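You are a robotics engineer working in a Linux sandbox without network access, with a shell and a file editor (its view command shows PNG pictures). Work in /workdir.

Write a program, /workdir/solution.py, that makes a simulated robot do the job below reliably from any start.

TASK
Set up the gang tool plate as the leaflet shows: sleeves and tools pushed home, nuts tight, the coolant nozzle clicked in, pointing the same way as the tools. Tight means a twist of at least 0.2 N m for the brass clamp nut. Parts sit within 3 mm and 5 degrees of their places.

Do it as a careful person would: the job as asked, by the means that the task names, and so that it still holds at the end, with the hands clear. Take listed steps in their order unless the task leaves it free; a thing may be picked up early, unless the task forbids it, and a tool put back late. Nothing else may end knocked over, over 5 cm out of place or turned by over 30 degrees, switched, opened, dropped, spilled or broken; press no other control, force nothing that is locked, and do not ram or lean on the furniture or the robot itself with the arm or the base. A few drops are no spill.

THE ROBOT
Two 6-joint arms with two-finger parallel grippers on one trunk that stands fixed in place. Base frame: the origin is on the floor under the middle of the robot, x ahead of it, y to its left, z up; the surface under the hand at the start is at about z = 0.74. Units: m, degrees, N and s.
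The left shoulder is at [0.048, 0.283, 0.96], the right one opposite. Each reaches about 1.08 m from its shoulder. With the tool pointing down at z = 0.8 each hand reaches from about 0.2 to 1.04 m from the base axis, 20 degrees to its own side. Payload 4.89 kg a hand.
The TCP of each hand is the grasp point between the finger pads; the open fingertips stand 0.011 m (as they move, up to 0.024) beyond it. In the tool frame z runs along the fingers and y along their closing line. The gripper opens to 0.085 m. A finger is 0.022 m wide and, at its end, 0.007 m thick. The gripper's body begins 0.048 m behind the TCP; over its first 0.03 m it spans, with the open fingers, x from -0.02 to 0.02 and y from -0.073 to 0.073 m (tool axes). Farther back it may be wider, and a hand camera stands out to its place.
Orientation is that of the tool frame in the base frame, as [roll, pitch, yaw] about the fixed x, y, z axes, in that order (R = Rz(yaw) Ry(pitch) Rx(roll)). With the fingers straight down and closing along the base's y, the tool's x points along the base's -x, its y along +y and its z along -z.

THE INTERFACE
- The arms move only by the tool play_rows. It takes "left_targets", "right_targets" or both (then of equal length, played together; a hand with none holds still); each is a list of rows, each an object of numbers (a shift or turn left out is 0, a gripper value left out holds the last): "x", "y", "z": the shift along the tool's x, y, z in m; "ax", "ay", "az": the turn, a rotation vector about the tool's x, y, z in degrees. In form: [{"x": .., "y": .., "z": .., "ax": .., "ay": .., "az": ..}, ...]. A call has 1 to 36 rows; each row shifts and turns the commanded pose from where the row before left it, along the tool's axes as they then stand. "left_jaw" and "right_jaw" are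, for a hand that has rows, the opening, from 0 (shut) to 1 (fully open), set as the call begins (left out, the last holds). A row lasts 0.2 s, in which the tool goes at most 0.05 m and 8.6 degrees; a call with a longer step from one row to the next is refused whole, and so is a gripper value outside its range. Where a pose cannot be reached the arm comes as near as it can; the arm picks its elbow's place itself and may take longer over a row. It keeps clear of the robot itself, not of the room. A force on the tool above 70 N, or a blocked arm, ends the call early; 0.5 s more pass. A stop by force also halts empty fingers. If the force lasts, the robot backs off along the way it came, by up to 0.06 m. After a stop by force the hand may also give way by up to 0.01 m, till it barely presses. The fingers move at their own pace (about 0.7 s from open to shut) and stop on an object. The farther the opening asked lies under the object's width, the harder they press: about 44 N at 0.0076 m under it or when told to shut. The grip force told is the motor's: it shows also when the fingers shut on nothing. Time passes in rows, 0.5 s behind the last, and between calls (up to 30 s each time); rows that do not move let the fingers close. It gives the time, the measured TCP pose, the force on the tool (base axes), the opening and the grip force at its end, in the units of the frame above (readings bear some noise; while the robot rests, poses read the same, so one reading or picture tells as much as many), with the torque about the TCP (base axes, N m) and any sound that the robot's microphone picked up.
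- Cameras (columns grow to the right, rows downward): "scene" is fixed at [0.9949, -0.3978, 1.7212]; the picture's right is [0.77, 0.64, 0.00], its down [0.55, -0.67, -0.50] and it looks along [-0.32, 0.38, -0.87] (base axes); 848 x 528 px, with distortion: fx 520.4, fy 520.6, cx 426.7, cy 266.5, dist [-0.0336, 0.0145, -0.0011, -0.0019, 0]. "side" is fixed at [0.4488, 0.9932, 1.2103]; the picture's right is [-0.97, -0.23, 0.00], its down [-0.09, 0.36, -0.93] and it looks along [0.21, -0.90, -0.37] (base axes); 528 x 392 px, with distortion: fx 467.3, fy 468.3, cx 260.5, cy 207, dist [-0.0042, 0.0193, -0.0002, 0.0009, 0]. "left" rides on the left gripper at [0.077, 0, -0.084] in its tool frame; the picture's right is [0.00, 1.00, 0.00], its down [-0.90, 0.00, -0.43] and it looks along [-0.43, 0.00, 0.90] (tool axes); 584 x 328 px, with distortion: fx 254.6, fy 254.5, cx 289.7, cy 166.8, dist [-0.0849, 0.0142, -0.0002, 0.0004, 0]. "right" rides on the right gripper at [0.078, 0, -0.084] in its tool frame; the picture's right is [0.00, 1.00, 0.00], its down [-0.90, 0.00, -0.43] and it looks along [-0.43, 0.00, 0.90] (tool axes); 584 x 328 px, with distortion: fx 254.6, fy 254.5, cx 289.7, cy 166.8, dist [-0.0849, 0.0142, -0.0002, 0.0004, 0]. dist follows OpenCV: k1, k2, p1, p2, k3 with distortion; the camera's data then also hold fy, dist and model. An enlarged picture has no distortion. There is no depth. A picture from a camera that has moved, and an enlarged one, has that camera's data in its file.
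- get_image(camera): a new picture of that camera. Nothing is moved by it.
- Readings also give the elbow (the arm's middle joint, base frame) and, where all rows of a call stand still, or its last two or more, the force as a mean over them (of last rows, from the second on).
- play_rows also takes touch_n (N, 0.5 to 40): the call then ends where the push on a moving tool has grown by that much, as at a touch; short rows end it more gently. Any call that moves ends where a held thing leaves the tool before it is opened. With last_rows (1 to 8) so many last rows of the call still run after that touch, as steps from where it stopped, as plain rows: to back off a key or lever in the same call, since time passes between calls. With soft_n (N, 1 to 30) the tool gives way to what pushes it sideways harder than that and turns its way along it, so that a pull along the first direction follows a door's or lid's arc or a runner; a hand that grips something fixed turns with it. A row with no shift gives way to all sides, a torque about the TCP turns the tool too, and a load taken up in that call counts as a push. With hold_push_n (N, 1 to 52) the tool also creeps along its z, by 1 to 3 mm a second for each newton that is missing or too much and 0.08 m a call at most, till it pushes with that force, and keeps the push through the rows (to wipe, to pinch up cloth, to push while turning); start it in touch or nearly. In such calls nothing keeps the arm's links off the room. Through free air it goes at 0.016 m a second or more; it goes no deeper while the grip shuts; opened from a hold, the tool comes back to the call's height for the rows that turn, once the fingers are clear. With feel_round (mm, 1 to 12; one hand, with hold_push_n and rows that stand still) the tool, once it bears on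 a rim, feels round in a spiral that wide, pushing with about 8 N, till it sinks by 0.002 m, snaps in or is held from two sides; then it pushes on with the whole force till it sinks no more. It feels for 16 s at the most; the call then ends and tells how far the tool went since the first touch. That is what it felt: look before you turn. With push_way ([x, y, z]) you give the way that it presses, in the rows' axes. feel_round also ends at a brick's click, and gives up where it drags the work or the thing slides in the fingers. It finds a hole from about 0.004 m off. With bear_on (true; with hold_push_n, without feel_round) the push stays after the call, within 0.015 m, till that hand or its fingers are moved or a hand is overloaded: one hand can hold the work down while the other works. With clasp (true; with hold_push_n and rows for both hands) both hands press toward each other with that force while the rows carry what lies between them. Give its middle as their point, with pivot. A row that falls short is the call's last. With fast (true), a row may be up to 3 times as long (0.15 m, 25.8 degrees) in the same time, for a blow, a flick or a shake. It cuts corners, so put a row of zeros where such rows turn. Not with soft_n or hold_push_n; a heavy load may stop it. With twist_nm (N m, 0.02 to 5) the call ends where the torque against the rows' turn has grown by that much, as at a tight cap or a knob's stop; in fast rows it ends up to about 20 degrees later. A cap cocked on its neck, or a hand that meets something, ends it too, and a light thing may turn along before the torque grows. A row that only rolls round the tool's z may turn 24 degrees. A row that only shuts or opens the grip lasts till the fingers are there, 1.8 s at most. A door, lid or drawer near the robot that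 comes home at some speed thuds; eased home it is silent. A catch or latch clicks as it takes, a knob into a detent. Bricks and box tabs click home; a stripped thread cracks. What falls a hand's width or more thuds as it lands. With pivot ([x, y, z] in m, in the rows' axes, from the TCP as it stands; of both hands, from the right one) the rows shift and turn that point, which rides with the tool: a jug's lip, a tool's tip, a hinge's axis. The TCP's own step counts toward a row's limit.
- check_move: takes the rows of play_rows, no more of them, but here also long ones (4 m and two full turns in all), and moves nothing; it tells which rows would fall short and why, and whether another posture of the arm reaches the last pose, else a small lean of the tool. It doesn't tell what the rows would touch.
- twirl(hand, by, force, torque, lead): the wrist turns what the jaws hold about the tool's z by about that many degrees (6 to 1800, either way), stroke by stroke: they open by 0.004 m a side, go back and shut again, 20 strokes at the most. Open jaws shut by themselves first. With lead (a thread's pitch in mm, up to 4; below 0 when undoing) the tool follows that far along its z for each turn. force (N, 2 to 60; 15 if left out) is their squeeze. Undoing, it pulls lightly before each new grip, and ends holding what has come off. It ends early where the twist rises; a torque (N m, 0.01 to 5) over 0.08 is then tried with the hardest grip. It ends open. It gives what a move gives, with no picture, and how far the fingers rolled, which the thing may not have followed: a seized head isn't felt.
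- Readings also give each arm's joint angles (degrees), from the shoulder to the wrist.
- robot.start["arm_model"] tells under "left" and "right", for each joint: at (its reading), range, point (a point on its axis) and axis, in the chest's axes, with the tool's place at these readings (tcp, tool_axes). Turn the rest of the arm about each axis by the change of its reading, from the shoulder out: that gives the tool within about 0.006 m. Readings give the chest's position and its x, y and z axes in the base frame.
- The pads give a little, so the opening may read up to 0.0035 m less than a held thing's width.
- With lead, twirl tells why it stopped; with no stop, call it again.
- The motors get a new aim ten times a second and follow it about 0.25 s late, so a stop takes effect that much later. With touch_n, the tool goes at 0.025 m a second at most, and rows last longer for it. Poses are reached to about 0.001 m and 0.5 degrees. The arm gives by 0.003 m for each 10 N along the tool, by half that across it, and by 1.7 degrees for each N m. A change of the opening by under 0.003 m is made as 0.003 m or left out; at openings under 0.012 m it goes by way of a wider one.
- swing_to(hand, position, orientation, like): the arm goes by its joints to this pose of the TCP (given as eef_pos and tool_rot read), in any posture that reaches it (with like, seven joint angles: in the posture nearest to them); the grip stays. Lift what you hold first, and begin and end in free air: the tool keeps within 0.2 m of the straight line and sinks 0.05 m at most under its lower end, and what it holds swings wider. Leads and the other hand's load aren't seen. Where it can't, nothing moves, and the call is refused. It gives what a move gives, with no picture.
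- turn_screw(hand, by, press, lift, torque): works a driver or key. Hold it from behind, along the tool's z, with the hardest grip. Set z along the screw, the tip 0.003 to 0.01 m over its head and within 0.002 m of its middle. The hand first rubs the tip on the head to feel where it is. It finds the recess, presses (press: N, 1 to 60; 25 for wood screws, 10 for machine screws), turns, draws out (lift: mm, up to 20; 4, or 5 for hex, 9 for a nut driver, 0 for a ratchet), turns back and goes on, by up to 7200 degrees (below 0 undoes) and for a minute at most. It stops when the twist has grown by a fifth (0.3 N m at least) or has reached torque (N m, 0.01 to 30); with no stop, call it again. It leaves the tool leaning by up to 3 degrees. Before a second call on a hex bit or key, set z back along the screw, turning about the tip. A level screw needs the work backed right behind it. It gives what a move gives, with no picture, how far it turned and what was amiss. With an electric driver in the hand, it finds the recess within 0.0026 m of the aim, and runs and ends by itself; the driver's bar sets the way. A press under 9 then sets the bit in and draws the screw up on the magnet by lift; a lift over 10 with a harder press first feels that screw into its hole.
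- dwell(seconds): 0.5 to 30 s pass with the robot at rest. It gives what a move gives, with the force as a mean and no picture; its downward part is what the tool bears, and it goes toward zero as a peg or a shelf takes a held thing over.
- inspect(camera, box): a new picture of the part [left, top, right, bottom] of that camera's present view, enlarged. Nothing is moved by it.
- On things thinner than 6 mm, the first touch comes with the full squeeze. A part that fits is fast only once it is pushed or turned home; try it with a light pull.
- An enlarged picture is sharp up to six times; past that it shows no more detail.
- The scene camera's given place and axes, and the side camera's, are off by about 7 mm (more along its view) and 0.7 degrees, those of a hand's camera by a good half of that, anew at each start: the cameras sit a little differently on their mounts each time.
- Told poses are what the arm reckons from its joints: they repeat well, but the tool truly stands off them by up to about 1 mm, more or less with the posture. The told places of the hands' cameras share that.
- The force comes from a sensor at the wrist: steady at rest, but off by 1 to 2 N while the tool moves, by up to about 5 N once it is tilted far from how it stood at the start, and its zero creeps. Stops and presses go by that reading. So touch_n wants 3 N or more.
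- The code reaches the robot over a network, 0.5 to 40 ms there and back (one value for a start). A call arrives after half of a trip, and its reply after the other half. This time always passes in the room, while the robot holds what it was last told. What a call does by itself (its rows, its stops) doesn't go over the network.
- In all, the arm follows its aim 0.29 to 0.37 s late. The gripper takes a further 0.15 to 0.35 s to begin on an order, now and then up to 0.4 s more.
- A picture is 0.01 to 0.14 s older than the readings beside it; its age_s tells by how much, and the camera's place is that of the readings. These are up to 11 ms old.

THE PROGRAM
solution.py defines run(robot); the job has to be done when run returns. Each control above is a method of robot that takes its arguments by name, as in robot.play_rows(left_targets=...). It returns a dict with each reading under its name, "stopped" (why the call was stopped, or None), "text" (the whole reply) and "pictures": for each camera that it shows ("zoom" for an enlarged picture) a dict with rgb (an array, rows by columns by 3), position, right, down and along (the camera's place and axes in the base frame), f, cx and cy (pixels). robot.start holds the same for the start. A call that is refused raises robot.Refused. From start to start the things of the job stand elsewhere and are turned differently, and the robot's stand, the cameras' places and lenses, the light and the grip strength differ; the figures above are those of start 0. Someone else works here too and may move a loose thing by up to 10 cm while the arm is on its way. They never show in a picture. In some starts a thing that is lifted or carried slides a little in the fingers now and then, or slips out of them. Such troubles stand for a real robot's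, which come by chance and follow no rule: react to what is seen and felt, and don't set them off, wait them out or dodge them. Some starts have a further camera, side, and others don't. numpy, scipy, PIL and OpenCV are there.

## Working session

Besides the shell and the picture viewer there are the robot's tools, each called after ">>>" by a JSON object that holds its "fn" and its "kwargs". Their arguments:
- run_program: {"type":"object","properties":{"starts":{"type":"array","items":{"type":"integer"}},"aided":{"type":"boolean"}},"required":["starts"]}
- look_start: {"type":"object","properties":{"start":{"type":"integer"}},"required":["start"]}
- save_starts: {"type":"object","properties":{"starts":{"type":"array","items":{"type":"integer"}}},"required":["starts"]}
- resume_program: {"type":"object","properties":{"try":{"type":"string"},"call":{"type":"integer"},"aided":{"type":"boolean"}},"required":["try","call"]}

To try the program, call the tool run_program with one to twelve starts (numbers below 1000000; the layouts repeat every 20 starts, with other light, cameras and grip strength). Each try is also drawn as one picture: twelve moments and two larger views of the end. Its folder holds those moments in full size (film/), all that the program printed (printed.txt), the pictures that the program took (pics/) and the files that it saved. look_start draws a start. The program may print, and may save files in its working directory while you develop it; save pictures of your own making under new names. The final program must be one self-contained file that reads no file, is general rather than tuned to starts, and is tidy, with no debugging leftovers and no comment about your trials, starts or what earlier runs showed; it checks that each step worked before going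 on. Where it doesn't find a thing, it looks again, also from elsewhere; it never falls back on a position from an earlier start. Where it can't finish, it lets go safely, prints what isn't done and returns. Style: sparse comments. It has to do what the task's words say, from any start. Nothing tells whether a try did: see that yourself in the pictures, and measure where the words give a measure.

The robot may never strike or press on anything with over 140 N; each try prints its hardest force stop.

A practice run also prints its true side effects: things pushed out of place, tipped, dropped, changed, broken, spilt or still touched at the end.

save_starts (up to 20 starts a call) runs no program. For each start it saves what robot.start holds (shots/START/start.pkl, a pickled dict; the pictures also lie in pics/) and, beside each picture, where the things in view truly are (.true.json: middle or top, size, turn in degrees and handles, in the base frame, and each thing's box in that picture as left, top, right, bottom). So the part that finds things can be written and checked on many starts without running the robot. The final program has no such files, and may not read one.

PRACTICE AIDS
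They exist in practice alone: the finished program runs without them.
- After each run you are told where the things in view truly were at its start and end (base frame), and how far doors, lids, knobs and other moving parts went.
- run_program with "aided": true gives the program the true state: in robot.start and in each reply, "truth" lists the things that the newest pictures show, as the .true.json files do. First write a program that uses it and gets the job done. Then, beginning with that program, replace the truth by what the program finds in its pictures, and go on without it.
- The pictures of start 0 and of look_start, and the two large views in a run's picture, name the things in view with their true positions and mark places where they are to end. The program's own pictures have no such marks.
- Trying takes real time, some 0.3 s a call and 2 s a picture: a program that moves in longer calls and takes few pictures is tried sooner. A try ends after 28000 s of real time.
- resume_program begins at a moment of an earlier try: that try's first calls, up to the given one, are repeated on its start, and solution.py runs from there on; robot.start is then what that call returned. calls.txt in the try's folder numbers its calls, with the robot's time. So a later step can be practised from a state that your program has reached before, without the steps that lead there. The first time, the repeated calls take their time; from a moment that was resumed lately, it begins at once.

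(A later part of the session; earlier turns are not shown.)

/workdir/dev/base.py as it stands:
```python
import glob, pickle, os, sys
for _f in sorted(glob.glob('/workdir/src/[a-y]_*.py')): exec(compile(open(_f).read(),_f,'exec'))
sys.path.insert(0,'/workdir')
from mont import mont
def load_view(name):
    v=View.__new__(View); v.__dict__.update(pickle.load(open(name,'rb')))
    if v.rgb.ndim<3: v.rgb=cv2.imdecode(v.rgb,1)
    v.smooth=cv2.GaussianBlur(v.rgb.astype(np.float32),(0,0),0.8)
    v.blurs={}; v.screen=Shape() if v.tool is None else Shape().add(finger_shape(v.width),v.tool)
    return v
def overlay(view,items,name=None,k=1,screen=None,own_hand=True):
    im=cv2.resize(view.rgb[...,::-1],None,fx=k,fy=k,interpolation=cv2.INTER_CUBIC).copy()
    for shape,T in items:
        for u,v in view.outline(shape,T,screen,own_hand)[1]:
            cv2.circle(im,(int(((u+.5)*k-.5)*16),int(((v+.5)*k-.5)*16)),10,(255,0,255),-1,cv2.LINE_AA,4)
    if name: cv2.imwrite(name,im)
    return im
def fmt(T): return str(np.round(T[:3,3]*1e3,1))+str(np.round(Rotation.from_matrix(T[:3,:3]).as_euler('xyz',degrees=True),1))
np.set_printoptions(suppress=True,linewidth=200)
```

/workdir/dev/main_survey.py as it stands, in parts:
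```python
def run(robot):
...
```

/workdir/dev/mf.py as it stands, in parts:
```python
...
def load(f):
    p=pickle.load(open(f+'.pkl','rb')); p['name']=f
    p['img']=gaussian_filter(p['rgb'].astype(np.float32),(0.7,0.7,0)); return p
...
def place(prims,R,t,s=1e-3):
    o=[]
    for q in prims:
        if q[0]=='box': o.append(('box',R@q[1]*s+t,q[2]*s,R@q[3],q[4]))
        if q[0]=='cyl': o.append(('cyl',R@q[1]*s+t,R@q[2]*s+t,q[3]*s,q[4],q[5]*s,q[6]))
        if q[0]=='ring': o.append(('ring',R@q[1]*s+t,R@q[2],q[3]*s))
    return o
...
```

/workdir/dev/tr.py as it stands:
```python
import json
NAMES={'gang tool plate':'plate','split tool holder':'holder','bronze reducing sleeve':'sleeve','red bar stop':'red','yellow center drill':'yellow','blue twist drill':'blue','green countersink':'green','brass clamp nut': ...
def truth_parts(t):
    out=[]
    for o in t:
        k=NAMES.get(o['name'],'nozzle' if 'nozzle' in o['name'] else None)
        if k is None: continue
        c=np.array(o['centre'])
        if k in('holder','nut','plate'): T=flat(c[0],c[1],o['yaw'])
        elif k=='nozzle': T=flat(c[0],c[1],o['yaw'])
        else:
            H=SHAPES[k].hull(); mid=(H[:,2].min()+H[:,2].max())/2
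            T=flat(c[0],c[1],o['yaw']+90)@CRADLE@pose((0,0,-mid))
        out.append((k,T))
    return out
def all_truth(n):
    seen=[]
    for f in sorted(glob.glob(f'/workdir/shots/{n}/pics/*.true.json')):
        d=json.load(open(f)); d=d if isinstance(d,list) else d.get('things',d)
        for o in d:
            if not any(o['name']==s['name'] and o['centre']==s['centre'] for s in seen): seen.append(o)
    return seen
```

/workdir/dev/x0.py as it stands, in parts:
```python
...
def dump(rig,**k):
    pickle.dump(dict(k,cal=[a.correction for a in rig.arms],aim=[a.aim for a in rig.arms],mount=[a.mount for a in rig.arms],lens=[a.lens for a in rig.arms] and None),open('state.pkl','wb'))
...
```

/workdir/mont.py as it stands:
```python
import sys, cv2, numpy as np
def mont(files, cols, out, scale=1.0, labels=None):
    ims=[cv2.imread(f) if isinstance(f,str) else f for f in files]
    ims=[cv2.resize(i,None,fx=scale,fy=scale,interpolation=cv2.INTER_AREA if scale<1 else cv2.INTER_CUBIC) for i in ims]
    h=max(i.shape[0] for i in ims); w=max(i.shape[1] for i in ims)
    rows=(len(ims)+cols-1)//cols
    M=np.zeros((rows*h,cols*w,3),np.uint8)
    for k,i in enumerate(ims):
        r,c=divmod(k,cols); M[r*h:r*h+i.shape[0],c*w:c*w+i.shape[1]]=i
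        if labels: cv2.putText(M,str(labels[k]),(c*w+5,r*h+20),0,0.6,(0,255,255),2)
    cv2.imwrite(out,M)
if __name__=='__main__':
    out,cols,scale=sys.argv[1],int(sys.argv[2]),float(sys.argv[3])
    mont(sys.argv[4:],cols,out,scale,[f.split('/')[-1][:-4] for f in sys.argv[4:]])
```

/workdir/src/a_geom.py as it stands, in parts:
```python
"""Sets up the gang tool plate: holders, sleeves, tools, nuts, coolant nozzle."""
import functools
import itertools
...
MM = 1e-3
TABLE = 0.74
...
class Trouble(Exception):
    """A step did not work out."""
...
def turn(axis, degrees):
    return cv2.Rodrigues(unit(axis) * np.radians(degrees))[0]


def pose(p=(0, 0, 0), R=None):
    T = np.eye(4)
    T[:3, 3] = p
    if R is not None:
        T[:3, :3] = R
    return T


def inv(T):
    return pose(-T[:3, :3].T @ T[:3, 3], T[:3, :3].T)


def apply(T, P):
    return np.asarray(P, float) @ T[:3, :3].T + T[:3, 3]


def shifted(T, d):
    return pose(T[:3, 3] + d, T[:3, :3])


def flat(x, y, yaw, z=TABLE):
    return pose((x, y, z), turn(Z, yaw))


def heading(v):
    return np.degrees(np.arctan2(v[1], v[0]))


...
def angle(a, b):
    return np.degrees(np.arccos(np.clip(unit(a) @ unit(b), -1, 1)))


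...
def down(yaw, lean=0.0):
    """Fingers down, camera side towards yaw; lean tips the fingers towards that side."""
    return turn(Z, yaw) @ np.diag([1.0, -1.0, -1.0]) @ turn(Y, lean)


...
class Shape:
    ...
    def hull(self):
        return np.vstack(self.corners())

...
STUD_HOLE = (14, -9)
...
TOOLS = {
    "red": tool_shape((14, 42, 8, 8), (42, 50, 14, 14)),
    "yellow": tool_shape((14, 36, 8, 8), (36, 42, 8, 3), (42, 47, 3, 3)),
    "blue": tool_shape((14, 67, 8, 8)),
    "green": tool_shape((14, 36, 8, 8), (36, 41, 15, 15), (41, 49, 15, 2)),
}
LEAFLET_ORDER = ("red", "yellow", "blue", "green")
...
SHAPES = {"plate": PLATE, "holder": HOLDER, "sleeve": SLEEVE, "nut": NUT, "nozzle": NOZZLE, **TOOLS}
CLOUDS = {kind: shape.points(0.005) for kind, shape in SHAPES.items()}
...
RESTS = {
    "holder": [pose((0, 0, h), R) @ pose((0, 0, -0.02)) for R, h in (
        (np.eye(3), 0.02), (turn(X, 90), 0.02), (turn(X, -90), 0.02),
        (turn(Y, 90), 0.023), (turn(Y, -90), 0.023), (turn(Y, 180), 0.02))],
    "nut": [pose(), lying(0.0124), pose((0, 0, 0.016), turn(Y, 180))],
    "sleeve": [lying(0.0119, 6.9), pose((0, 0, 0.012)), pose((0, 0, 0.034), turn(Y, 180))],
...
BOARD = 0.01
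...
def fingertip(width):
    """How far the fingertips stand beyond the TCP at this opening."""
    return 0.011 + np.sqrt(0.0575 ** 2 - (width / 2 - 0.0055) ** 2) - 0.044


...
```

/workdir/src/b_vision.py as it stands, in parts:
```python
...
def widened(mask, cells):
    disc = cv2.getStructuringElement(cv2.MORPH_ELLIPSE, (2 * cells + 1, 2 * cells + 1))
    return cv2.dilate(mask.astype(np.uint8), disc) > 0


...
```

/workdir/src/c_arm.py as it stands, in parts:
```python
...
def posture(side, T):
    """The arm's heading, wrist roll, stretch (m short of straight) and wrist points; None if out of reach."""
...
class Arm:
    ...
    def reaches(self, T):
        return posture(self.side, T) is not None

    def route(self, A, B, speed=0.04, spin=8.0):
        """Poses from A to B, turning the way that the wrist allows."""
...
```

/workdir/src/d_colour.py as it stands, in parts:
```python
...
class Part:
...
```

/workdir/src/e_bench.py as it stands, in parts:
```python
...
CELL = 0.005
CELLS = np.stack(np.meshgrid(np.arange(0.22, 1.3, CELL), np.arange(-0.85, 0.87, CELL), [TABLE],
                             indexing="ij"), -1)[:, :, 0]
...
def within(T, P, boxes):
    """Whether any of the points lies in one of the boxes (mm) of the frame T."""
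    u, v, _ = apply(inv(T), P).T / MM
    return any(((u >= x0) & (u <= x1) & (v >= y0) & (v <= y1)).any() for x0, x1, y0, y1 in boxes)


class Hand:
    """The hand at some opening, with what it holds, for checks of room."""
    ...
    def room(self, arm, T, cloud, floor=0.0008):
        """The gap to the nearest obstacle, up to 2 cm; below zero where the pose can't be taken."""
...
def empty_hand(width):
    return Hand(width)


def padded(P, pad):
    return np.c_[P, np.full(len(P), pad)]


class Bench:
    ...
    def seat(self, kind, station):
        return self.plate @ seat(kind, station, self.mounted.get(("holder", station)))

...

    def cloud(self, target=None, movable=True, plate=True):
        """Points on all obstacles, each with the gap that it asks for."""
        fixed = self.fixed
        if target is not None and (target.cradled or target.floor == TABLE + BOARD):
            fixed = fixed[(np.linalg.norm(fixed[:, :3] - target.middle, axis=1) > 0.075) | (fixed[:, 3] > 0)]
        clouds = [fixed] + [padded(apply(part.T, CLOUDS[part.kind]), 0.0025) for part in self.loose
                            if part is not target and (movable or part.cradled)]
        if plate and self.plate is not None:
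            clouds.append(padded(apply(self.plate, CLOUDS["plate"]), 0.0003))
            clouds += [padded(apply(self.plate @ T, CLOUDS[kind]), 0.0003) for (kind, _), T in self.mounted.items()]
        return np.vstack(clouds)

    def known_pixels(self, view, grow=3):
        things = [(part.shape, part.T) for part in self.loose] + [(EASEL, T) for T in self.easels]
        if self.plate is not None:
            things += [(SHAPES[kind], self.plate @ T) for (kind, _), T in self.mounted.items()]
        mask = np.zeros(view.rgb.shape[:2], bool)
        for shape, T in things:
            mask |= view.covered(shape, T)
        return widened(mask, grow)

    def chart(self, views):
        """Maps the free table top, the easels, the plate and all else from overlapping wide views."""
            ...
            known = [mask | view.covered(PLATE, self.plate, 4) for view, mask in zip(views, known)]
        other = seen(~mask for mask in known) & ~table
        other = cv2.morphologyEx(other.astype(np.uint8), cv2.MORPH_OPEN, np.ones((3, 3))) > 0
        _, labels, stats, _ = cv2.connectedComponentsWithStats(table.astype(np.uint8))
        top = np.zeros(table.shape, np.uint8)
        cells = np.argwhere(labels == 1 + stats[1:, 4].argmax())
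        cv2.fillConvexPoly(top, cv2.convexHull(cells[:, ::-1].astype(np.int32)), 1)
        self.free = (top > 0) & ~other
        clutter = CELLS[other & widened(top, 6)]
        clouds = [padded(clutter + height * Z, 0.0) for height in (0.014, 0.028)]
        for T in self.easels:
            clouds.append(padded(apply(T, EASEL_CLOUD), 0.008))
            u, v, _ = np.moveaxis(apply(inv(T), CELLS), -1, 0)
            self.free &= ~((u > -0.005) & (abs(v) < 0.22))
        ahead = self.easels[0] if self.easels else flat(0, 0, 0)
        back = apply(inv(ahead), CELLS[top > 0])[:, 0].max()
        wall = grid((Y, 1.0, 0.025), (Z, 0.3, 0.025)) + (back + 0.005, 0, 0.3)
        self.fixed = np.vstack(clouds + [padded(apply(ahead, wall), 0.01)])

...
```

View /workdir/v/a.png

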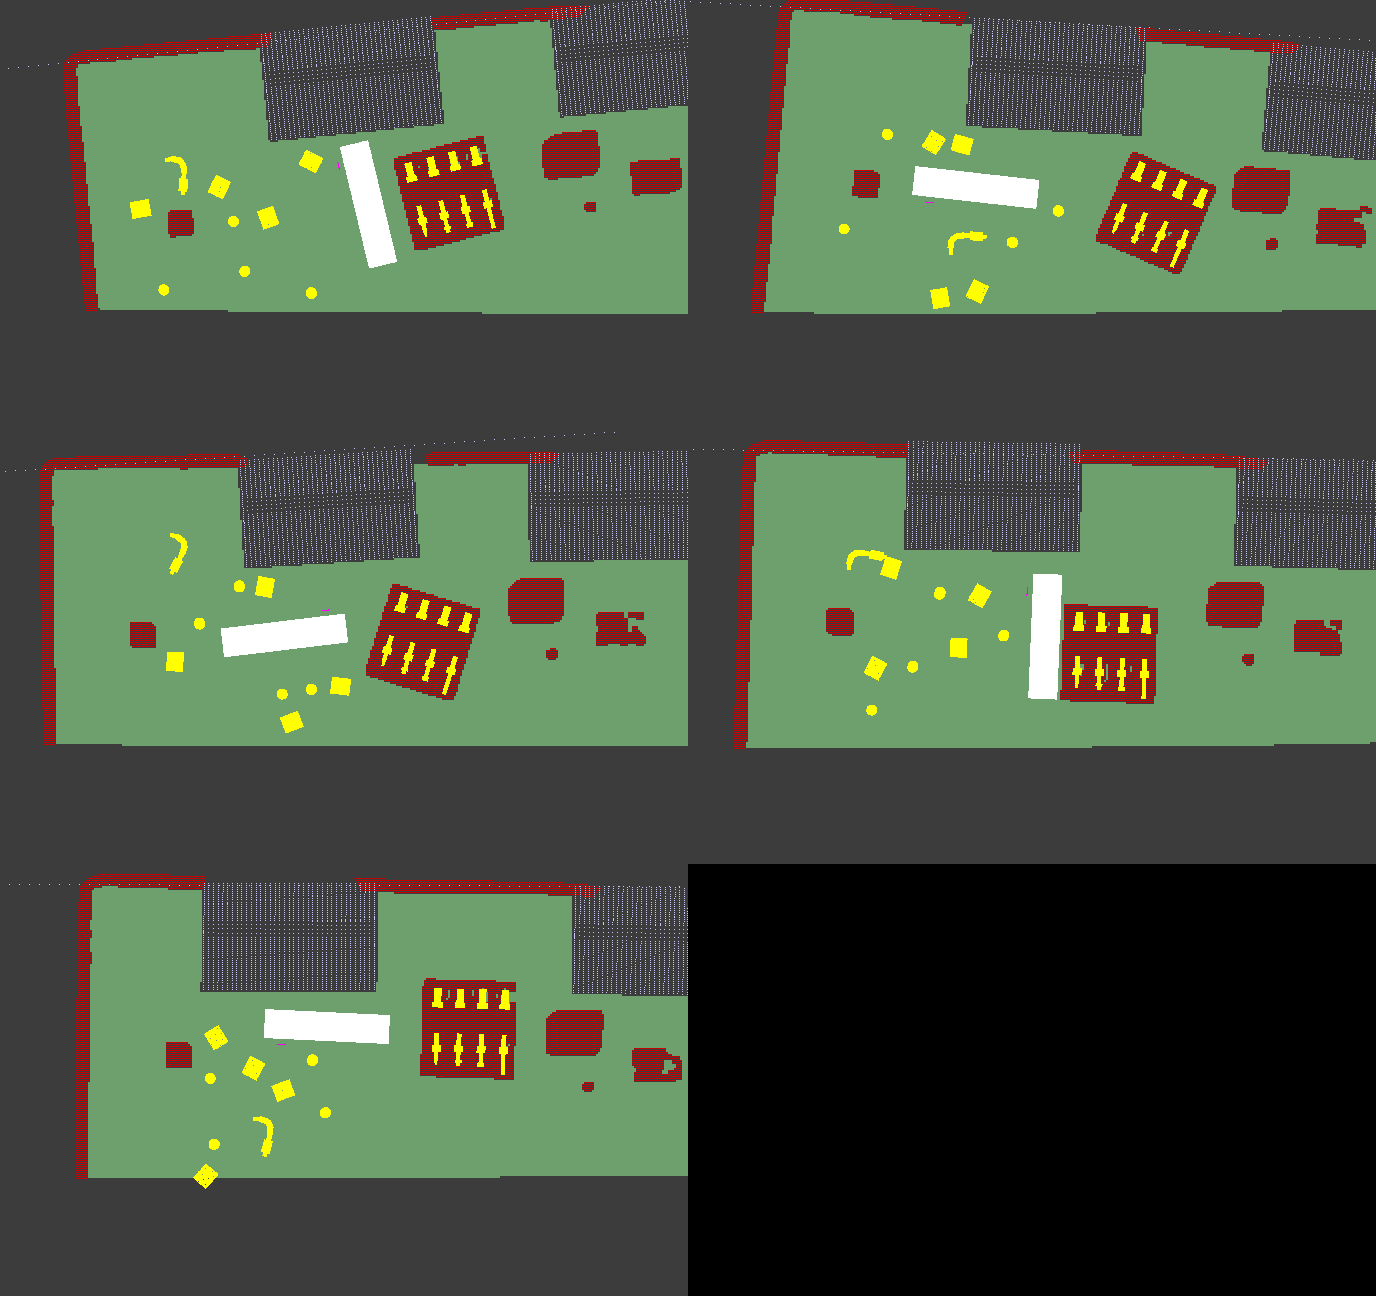

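```bash
cd /workdir && sed -i 's/^import functools/import collections\nimport functools/' src/a_geom.py && cat > src/f_plan.py <<'EOF'


# ---------------------------------------------------------------- planning

STEPS = ([(kind, i) for kind in ("holder", "sleeve") for i in range(4)] + list(zip(LEAFLET_ORDER, range(4)))
         + [("nut", i) for i in range(4)] + [("nozzle", 0)])
CLEAR = 0.082           # carried this far over the table, a thing passes over all parts
STANDOFF = 0.075        # the hand looks at a part from this far back

# Where a part is gripped (mm): the place along its z, its width there, how far the fingertips reach past.
GRIPS = {"holder": (20, 40, 11.6), "nut": (10.5, 24.8, 5.5), "sleeve": (-13, 24, 7), "nozzle": (17, 20, 7),
         **{colour: (-13, 20, 7) for colour in TOOLS}}
# How a part goes in: the way along its z, over what length (mm), and its point that enters first (mm).
ENTRIES = {"holder": (-1, 54.5, (*STUD_HOLE, 0)), "nut": (-1, 14.5, (0, 0, 0)), "sleeve": (1, 34, (0, 0, 34)),
           "nozzle": (-1, 9, (0, 0, -9)), **{colour: (1, 30, (0, 0, 30)) for colour in TOOLS}}
WORK_ZONE = [(-175, 240, -60, 70), (-150, 110, -150, 0)]

Hold = collections.namedtuple("Hold", "G width cost")               # G: the part's pose in the tool's frame
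Pick = collections.namedtuple("Pick", "cost arm part hold opening")


def backed(T, distance):
    return shifted(T, -distance * T[:3, 2])


def lifted(T, hand):
    return shifted(T, Z * max(0.0, TABLE + CLEAR - apply(T, hand.ends)[:, 2].min()))


def spins(kind):
    return [pose(R=turn(Z, a)) for a in ([0] if kind in ("holder", "nozzle") else range(0, 360, 15))]


def strain(arm, T):
    """A cost that grows near the limits of the arm."""
    _, roll, spare, _ = posture(arm.side, T)
    return abs(roll) / 600 + max(0, abs(roll) - 145) / 25 + max(0, 1 - spare / 0.03)


def holds(part):
    """The grips on a resting part: the closing line level, the fingers leaning about it."""
    along, width, depth = np.array(GRIPS[part.kind]) * MM
    R, leans = part.T[:3, :3], (0, 7, 15, 30, 45)
    if part.kind == "holder":
        yaws = heading(R[:, abs(R[2]).argmin()]) + np.arange(0, 360, 90)
    elif abs(R[2, 2]) > 0.7:
        yaws, leans = heading(R[:, 0]) + np.arange(0, 360, 15), (0, 20, 45)
    else:
        yaws = heading(R[:, 2]) + np.array([180, 0])
    if part.cradled:
        depth, leans = 0.0012, (0, 5, 10)
    if part.kind == "nozzle":
        leans += (52, 58)
    for yaw, lean in itertools.product(yaws, sorted({s * a for a in leans for s in (1, -1)}, key=abs)):
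        tool = down(yaw, lean)
        across = 0.046 if part.kind == "holder" and abs(tool[:, 1] @ R[:, 0]) > 0.7 else width
        T = pose(apply(part.T, along * Z) - tool[:, 2] * (fingertip(across) - depth), tool)
        T[2, 3] += max(0.0, part.floor + 0.0015 - apply(T, empty_hand(across).ends)[:, 2].min())
        cost = abs(lean) / (10 if part.cradled else 40) + (across > width) + 0.6 * (tool[:, 0] @ R[:, 2] > 0.5)
        yield Hold(inv(T) @ part.T, across, cost)


class Planner:
    def __init__(self, bench, arms):
        self.bench, self.arms = bench, arms

    def picks(self, part, movable=True):
        """The ways to take hold of a part."""
        cloud = self.bench.cloud(part, movable, near=part.middle)
        cloud = np.vstack([cloud, padded(apply(part.T, CLOUDS[part.kind]), 0.0)])
        for hold, arm in itertools.product(holds(part), self.arms):
            T = part.T @ inv(hold.G)
            for extra, cost in ((0.004, 0),) if part.cradled else ((0.018, 0), (0.007, 0.5)):
                hand = empty_hand(round(hold.width + extra, 3))
                if all(hand.room(arm, backed(T, d), cloud) > 0.0003 for d in (0, STANDOFF, 0.015, 0.04)):
                    yield Pick(hold.cost + cost + strain(arm, T), arm, part, hold, hold.width + extra)
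                    break

    def placing(self, arm, hold, step, clouds):
        """The cost and the tool's pose of the best way to seat a held part; None if there is none."""
        (kind, _), goal = step, self.bench.seat(*step)
        sign, length, _ = ENTRIES[kind]
        poses = [T for T in (goal @ spin @ inv(hold.G) for spin in spins(kind))
                 if T[2, 2] < -0.5 and abs(T[2, 1]) < 0.3 and arm.reaches(T)]
        if kind == "nut":
            poses = [T for T in poses if T[2, 2] < -0.99 and abs(posture(arm.side, T)[1]) < 45]
        if not poses:
            return None
        loaded, released = Hand(hold.width, SHAPES[kind], hold.G), empty_hand(round(hold.width + 0.008, 3))
        everything, off_plate = clouds
        for cost, T in sorted(((strain(arm, T) + 4 * abs(T[2, 1]), T) for T in poses), key=lambda o: o[0]):
            before = shifted(T, -sign * (length + 4) * MM * goal[:3, 2])
            checks = [(released, T, everything), (released, backed(T, 0.03), everything),
                      (released, backed(T, STANDOFF), everything), (loaded, T, off_plate),
                      (loaded, before, everything), (loaded, lifted(before, loaded), everything)]
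            if kind == "nut":
                checks += [(empty_hand(0.038), T @ pose(R=turn(Z, a)), everything) for a in (-120, -60, 60, 120)]
            if all(hand.room(arm, at, cloud) > 0 for hand, at, cloud in checks):
                return cost, T
        return None

    def seat_clouds(self, step, part=None, movable=True):
        at = self.bench.seat(*step)[:3, 3]
        return self.bench.cloud(part, movable, near=at), self.bench.cloud(part, movable, plate=False, near=at)

    def direct(self, step, parts, movable=True):
        """Picks from which a part can go straight to its seat, each with its whole cost."""
        for part in parts:
            clouds = self.seat_clouds(step, part, movable)
            for pick in self.picks(part, movable):
                placing = self.placing(pick.arm, pick.hold, step, clouds)
                if placing is not None:
                    yield pick._replace(cost=pick.cost + placing[0])

    def blockers(self, step, parts):
        """The loose parts that alone are in the way of a step."""
        options = sorted(self.direct(step, parts, movable=False), key=lambda pick: pick.cost)
        if not options:
            return []
        pick = options[0]
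        seated = self.placing(pick.arm, pick.hold, step, self.seat_clouds(step, pick.part, False))[1]
        sign, length, _ = ENTRIES[step[0]]
        before = shifted(seated, -sign * (length + 4) * MM * self.bench.seat(*step)[:3, 2])
        hand = Hand(pick.opening, pick.part.shape, pick.hold.G)
        poses = [backed(T, d) for T in (pick.part.T @ inv(pick.hold.G), seated, before) for d in (0, 0.03)]
        return [part for part in self.bench.loose if part is not pick.part and not part.cradled and any(
            hand.room(pick.arm, T, padded(apply(part.T, CLOUDS[part.kind]), 0.003)) < 0 for T in poses)]

    def spots(self, part, keep_out=()):
        """Places on the table where a part may be laid aside, the best first."""
        bench = self.bench
        clearance = cv2.distanceTransform(bench.free.astype(np.uint8), cv2.DIST_L2, 5)[::6, ::6] * CELL
        P, clearance = CELLS[::6, ::6][clearance > 0.05], clearance[clearance > 0.05]
        for other in bench.loose:
            if other is not part:
                distances = np.linalg.norm(P[:, None, :2] - apply(other.T, other.shape.hull())[:, :2], axis=-1)
                clearance = np.minimum(clearance, distances.min(1))
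        cost = (np.linalg.norm(P - part.middle, axis=1) + 12 * np.maximum(0, 0.085 - clearance)
                + 3 * np.maximum(0, abs(P[:, 0] - 0.66) - 0.1) + 3 * np.maximum(0, abs(P[:, 1]) - 0.45))
        zone = [(x0 - 45, x1 + 45, y0 - 45, y1 + 45) for x0, x1, y0, y1 in WORK_ZONE]
        plates = [bench.plate] * (bench.plate is not None) + list(keep_out)
        chosen = []
        for at in P[np.argsort(cost)]:
            if not any(within(T, [at], zone) for T in plates) and all(np.linalg.norm(at - p) > 0.08 for p in chosen):
                chosen.append(at)
                yield at

    def layings(self, arm, part, hold, at, rests):
        """The cost, the part as it would lie and the tool's pose, for each way to lay it down at this place."""
        loaded, released = Hand(hold.width, part.shape, hold.G), empty_hand(round(hold.width + 0.01, 3))
        cloud = self.bench.cloud(part, near=at, on_board=False)
        for rest, yaw in itertools.product(rests, range(0, 360, 30)):
            rest = shifted(rest, -apply(rest, part.shape.hull().mean(0)) * (1, 1, 0))
            laid = Part(part.kind, flat(at[0], at[1], yaw) @ rest)
            for spin in spins(part.kind)[:1 if abs(rest[2, 2]) > 0.9 else None]:
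                T = laid.T @ spin @ inv(hold.G)
                if T[2, 2] < -0.5 and abs(T[2, 1]) < 0.1 and released.room(arm, T, cloud) > 0.003 and min(
                        loaded.room(arm, T, cloud, -0.002), released.room(arm, backed(T, STANDOFF), cloud)) > 0.003:
                    yield strain(arm, T) + 1 + T[2, 2], laid, T

    def detour(self, part, step=None, keep_out=()):
        """A pick, and a pose in which to lay the part down: so that the step can follow, if one is given."""
        picks = sorted(self.picks(part), key=lambda pick: pick.cost)
        picks = picks[:6] + picks[6::max(1, len(picks) // 12)]
        others, tumble = self.bench.loose, None
        for at in itertools.islice(self.spots(part, keep_out), 8):
            options = [(pick.cost + cost + 0.3 * angle(laid.T[:3, 0], part.T[:3, 0]) / 90, pick, laid)
                       for pick in picks for cost, laid, _ in self.layings(pick.arm, part, pick.hold, at, RESTS[part.kind])]
            scores, best = {}, None
            self.bench.loose = [p for p in others if p is not part]
            for cost, pick, laid in sorted(options, key=lambda option: option[0]):
                if best is not None and cost > best[0]:
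                    break
                key = laid.T.round(3).tobytes()
                if key not in scores:
                    scores[key] = 0 if step is None else min((p.cost for p in self.direct(step, [laid])), default=None)
                if scores[key] is not None and (best is None or cost + scores[key] < best[0]):
                    best = cost + scores[key], pick, laid
                if tumble is None and angle(laid.T[2, :3], part.T[2, :3]) > 45:
                    tumble = pick, laid
            self.bench.loose = others
            if best is not None:
                return best[1:]
        if tumble is None:
            raise Trouble(f"the {part.kind} can't be moved to a better place")
        return tumble

    def way(self, arm, goal, hand, part=None):
        """Stations of a path to the goal that passes over everything."""
        cloud = self.bench.cloud(part, on_board=False)
        first, last = lifted(arm.aim, hand), lifted(goal, hand)
        for rise, pull in itertools.product((0, 0.03, 0.07, 0.14, 0.24), (0, 0.06, 0.15)):
            vias = [shifted(T, Z * min(rise, max(0, 1.14 - T[2, 3])) - pull * X) for T in (first, last)]
            stations = [first] + vias * (rise + pull > 0) + [last]
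            poses = [T for A, B in zip(stations, stations[1:]) for T in arm.route(A, B, 0.02)]
            if all(hand.room(arm, T, cloud, CLEAR - 0.006) > 0.002 for T in poses[:-1]):
                return stations + [goal]
        raise Trouble(f"no clear way for the {arm.name} hand")

    def awkwardness(self, plate):
        """How hard the job is with the plate there; infinite if a part can't be seated."""
        bench, total = self.bench, 0.0
        kept, bench.plate, bench.mounted = (bench.plate, bench.mounted), plate, {}
        for step in STEPS:
            kind = step[0]
            parts = [part for part in bench.loose if part.kind == kind and part.cradled]
            if parts:
                costs = [min((pick.cost for pick in self.direct(step, [part], False)), default=3) for part in parts]
                total += np.mean(costs)
            clouds, lying_part = self.seat_clouds(step, movable=False), Part(kind, flat(0, 0, 0) @ RESTS[kind][0])
            grips = (h for h in sorted(holds(lying_part), key=lambda h: h.cost) if h.cost < 1.4 or kind == "nozzle")
            if not any(self.placing(arm, hold, step, clouds) for hold in grips for arm in self.arms):
                total = np.inf
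                break
            bench.mounted[step] = seat(*step)
        bench.plate, bench.mounted = kept
        return total
EOF
python - <<'EOF'
e=open('/workdir/src/e_bench.py').read()
i=e.index('    def cloud(self'); j=e.index('    def known_pixels')
e=e[:i]+'''    def cloud(self, target=None, movable=True, plate=True, near=None, on_board=True):
        """Points on the obstacles other than the target, each with the gap that it asks for."""
        fixed = self.fixed
        if on_board and target is not None and (target.cradled or target.floor == TABLE + BOARD):
            fixed = fixed[(np.linalg.norm(fixed[:, :3] - target.middle, axis=1) > 0.075) | (fixed[:, 3] > 0)]
        clouds = [fixed] + [padded(apply(part.T, CLOUDS[part.kind]), 0.0025) for part in self.loose
                            if part is not target and (movable or part.cradled)]
        if plate and self.plate is not None:
            clouds.append(padded(apply(self.plate, CLOUDS["plate"]), 0.0003))
            clouds += [padded(apply(self.plate @ T, CLOUDS[kind]), 0.0003) for (kind, _), T in self.mounted.items()]
        cloud = np.vstack(clouds)
        if near is not None:
            cloud = cloud[np.linalg.norm(cloud[:, :2] - near[:2], axis=1) < 0.13 + 2 * (cloud[:, 2] - TABLE)]
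        return cloud

'''+e[j:]
e=e.replace('''        clutter = CELLS[other & widened(top, 6)]
        clouds = [padded(clutter + height * Z, 0.0) for height in (0.014, 0.028)]
''','''        clutter = other & widened(top, 6)
        clouds = [padded(CELLS[cells] + height * Z, 0.0) for cells, height in (
            (clutter, 0.014), (clutter, 0.028), (clutter & ~widened(wood, 3), 0.042))]
''')
open('/workdir/src/e_bench.py','w').write(e)
EOF
cat > dev/t12.py <<'EOF'
exec(open('dev/base.py').read()); exec(open('dev/tr.py').read())
import time
class FakeArm(Arm):
    def __init__(s,name): s.name=name; s.side=1 if name=='left' else -1; s.aim=pose((0.45,0.55*s.side,1.08),down(180))
ARMS=[FakeArm('left'),FakeArm('right')]
def bench_of(st):
    f=f'v/bench{st}.pkl'; b=Bench()
    if not os.path.exists(f):
        TP=truth_parts(all_truth(st))
        b.loose=[Part(k,T,TABLE,k=='sleeve' or k in TOOLS) for k,T in TP if k not in('plate','nozzle','nut')]+[Part(*p) for p in pickle.load(open(f'runs/013_start{st}/loose.pkl','rb')) if p[0] in('nozzle','nut') and p[1][2,3]<0.755]
        b.chart([load_view(f) for f in sorted(glob.glob(f'runs/013_start{st}/*wide.pkl'))])
        pickle.dump(dict(b.__dict__,loose=[(p.kind,p.T,p.floor,p.cradled) for p in b.loose]),open(f,'wb'))
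    b.__dict__.update(pickle.load(open(f,'rb'))); b.loose=[Part(*p) for p in b.loose]
    return b
def dry(b):
    pl=Planner(b,ARMS); t0=time.time(); print('awk',round(pl.awkwardness(b.plate),2),round(time.time()-t0,1),'s'); out=[]
    for step in STEPS:
        for _ in range(3):
            parts=[p for p in b.loose if p.kind==step[0]]
            if not parts: out.append('missing'); break
            o=sorted(pl.direct(step,parts),key=lambda p:p.cost)
            if o:
                p=o[0]; hand=empty_hand(round(p.opening,3)); T=p.part.T@inv(p.hold.G)
                n=len(pl.way(p.arm,backed(T,STANDOFF),hand)); p.arm.aim=T
                g=pl.placing(p.arm,p.hold,step,pl.seat_clouds(step,p.part))[1]; L=Hand(p.hold.width,p.part.shape,p.hold.G)
                s,l,_=ENTRIES[step[0]]; w=pl.way(p.arm,lifted(shifted(g,-s*(l+4)*MM*b.seat(*step)[:3,2]),L),L,p.part); p.arm.aim=backed(g,STANDOFF)
                out.append(f'{step[0][:3]}{step[1]}:{p.arm.name[0]}{p.cost:.1f}'+('*' if n>3 or len(w)>3 else '')); b.loose.remove(p.part); b.mounted[step]=seat(*step); break
            bl=pl.blockers(step,parts)
            try: pick,laid=pl.detour(bl[0]) if bl else pl.detour(parts[0],step)
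            except Trouble as t: out.append(f'FAIL {step} {t}'); break
            out.append(f'[{pick.part.kind} {pick.arm.name[0]}→{laid.T[:2,3].round(2)}]'); b.loose.remove(pick.part); b.loose.append(laid)
    print(' '.join(out),round(time.time()-t0),'s')
if __name__=='__main__':
  for st in map(int,sys.argv[1:]): print(st,end=' '); dry(bench_of(st))
EOF
(python dev/t12.py 1 3 10 > v/o1.txt 2>&1 & python dev/t12.py 13 15 > v/o2.txt 2>&1; wait); cat v/o1.txt v/o2.txt
```

```text
Still running in the background as job /tmp/bash_jobs.1000/9b6df02ff9b0 (pid 3005).
```

```bash
cd /workdir && kill -- -$(cat /tmp/bash_jobs.1000/9b6df02ff9b0/pid); cat v/o1.txt v/o2.txt; cat > dev/t13.py <<'EOF'
__name__='x'; exec(open('dev/t12.py').read())
b=bench_of(1); pl=Planner(b,ARMS)
import cProfile,pstats
parts=[p for p in b.loose if p.kind=='holder']
print(len(b.cloud()),len(b.cloud(near=parts[0].middle)))
cProfile.run("o=list(pl.direct(('holder',0),parts[:1]))",'v/prof'); print(len(o))
pstats.Stats('v/prof').sort_stats('tottime').print_stats(5)
EOF
OMP_NUM_THREADS=1 timeout 300 python dev/t13.py | tail -16 | cut -c1-150
```

```text
1 awk inf 5.9 s
hol0:l0.8 hol1:l0.4 hol2:l0.3 hol3:l0.3 sle0:r1.2 sle1:r0.2 sle2:r0.2 sle3:r0.2 red0:r1.2 yel1:r0.2 blu2:r0.2 gre3:r0.2 [nut l→[0.6  0.44]] [nut l→[0.6  0.26]] [nut l→[0.72 0.29]] nut1:r0.0 FAIL ('nut', 2) the nut can't be moved to a better place FAIL ('nut', 3) the nut can't be moved to a better place [nozzle l→[0.73 0.21]] noz0:r1.3* 423 s
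3 awk 11.33 3.2 s
hol0:l0.2 hol1:l0.2 hol2:l0.3 hol3:l0.7 [sleeve r→[ 0.66 -0.07]] sle0:l0.1 sle1:r2.1 sle2:r1.1 sle3:r0.1 [red r→[ 0.62 -0.14]] red0:l0.0 yel1:l1.0 blu2:r0.9 gre3:r0.1 nut0:l0.0 nut1:l0.0 nut2:l0.0 nut3:l0.3 [nozzle l→[0.61 0.27]] noz0:r1.4* 29 s
10 awk 16.21 3.3 s
hol0:l0.1 hol1:l0.2 hol2:l0.2 hol3:l0.3 sle0:r2.2* sle1:r2.6 [sleeve r→[ 0.64 -0.36]] sle2:l2.8 [sleeve r→[ 0.64 -0.36]] sle3:l1.8 red0:l1.1 yel1:l0.9 blu2:l2.1 gre3:l1.3 nut0:r0.0 nut1:l0.0 nut2:l0.0 nut3:l0.0 [nozzle l→[0.62 0.45]] noz0:l1.3* 38 s
10
Sun Jan  3 13:59:14 2027    v/prof

         123904 function calls (123844 primitive calls) in 0.279 seconds

   Ordered by: internal time
   List reduced from 124 to 5 due to restriction <5>

   ncalls  tottime  percall  cumtime  percall filename:lineno(function)
     6098    0.103    0.000    0.103    0.000 {method 'reduce' of 'numpy.ufunc' objects}
      266    0.039    0.000    0.234    0.001 /workdir/src/e_bench.py:54(room)
      186    0.037    0.000    0.126    0.001 /workdir/src/a_geom.py:189(distance)
```

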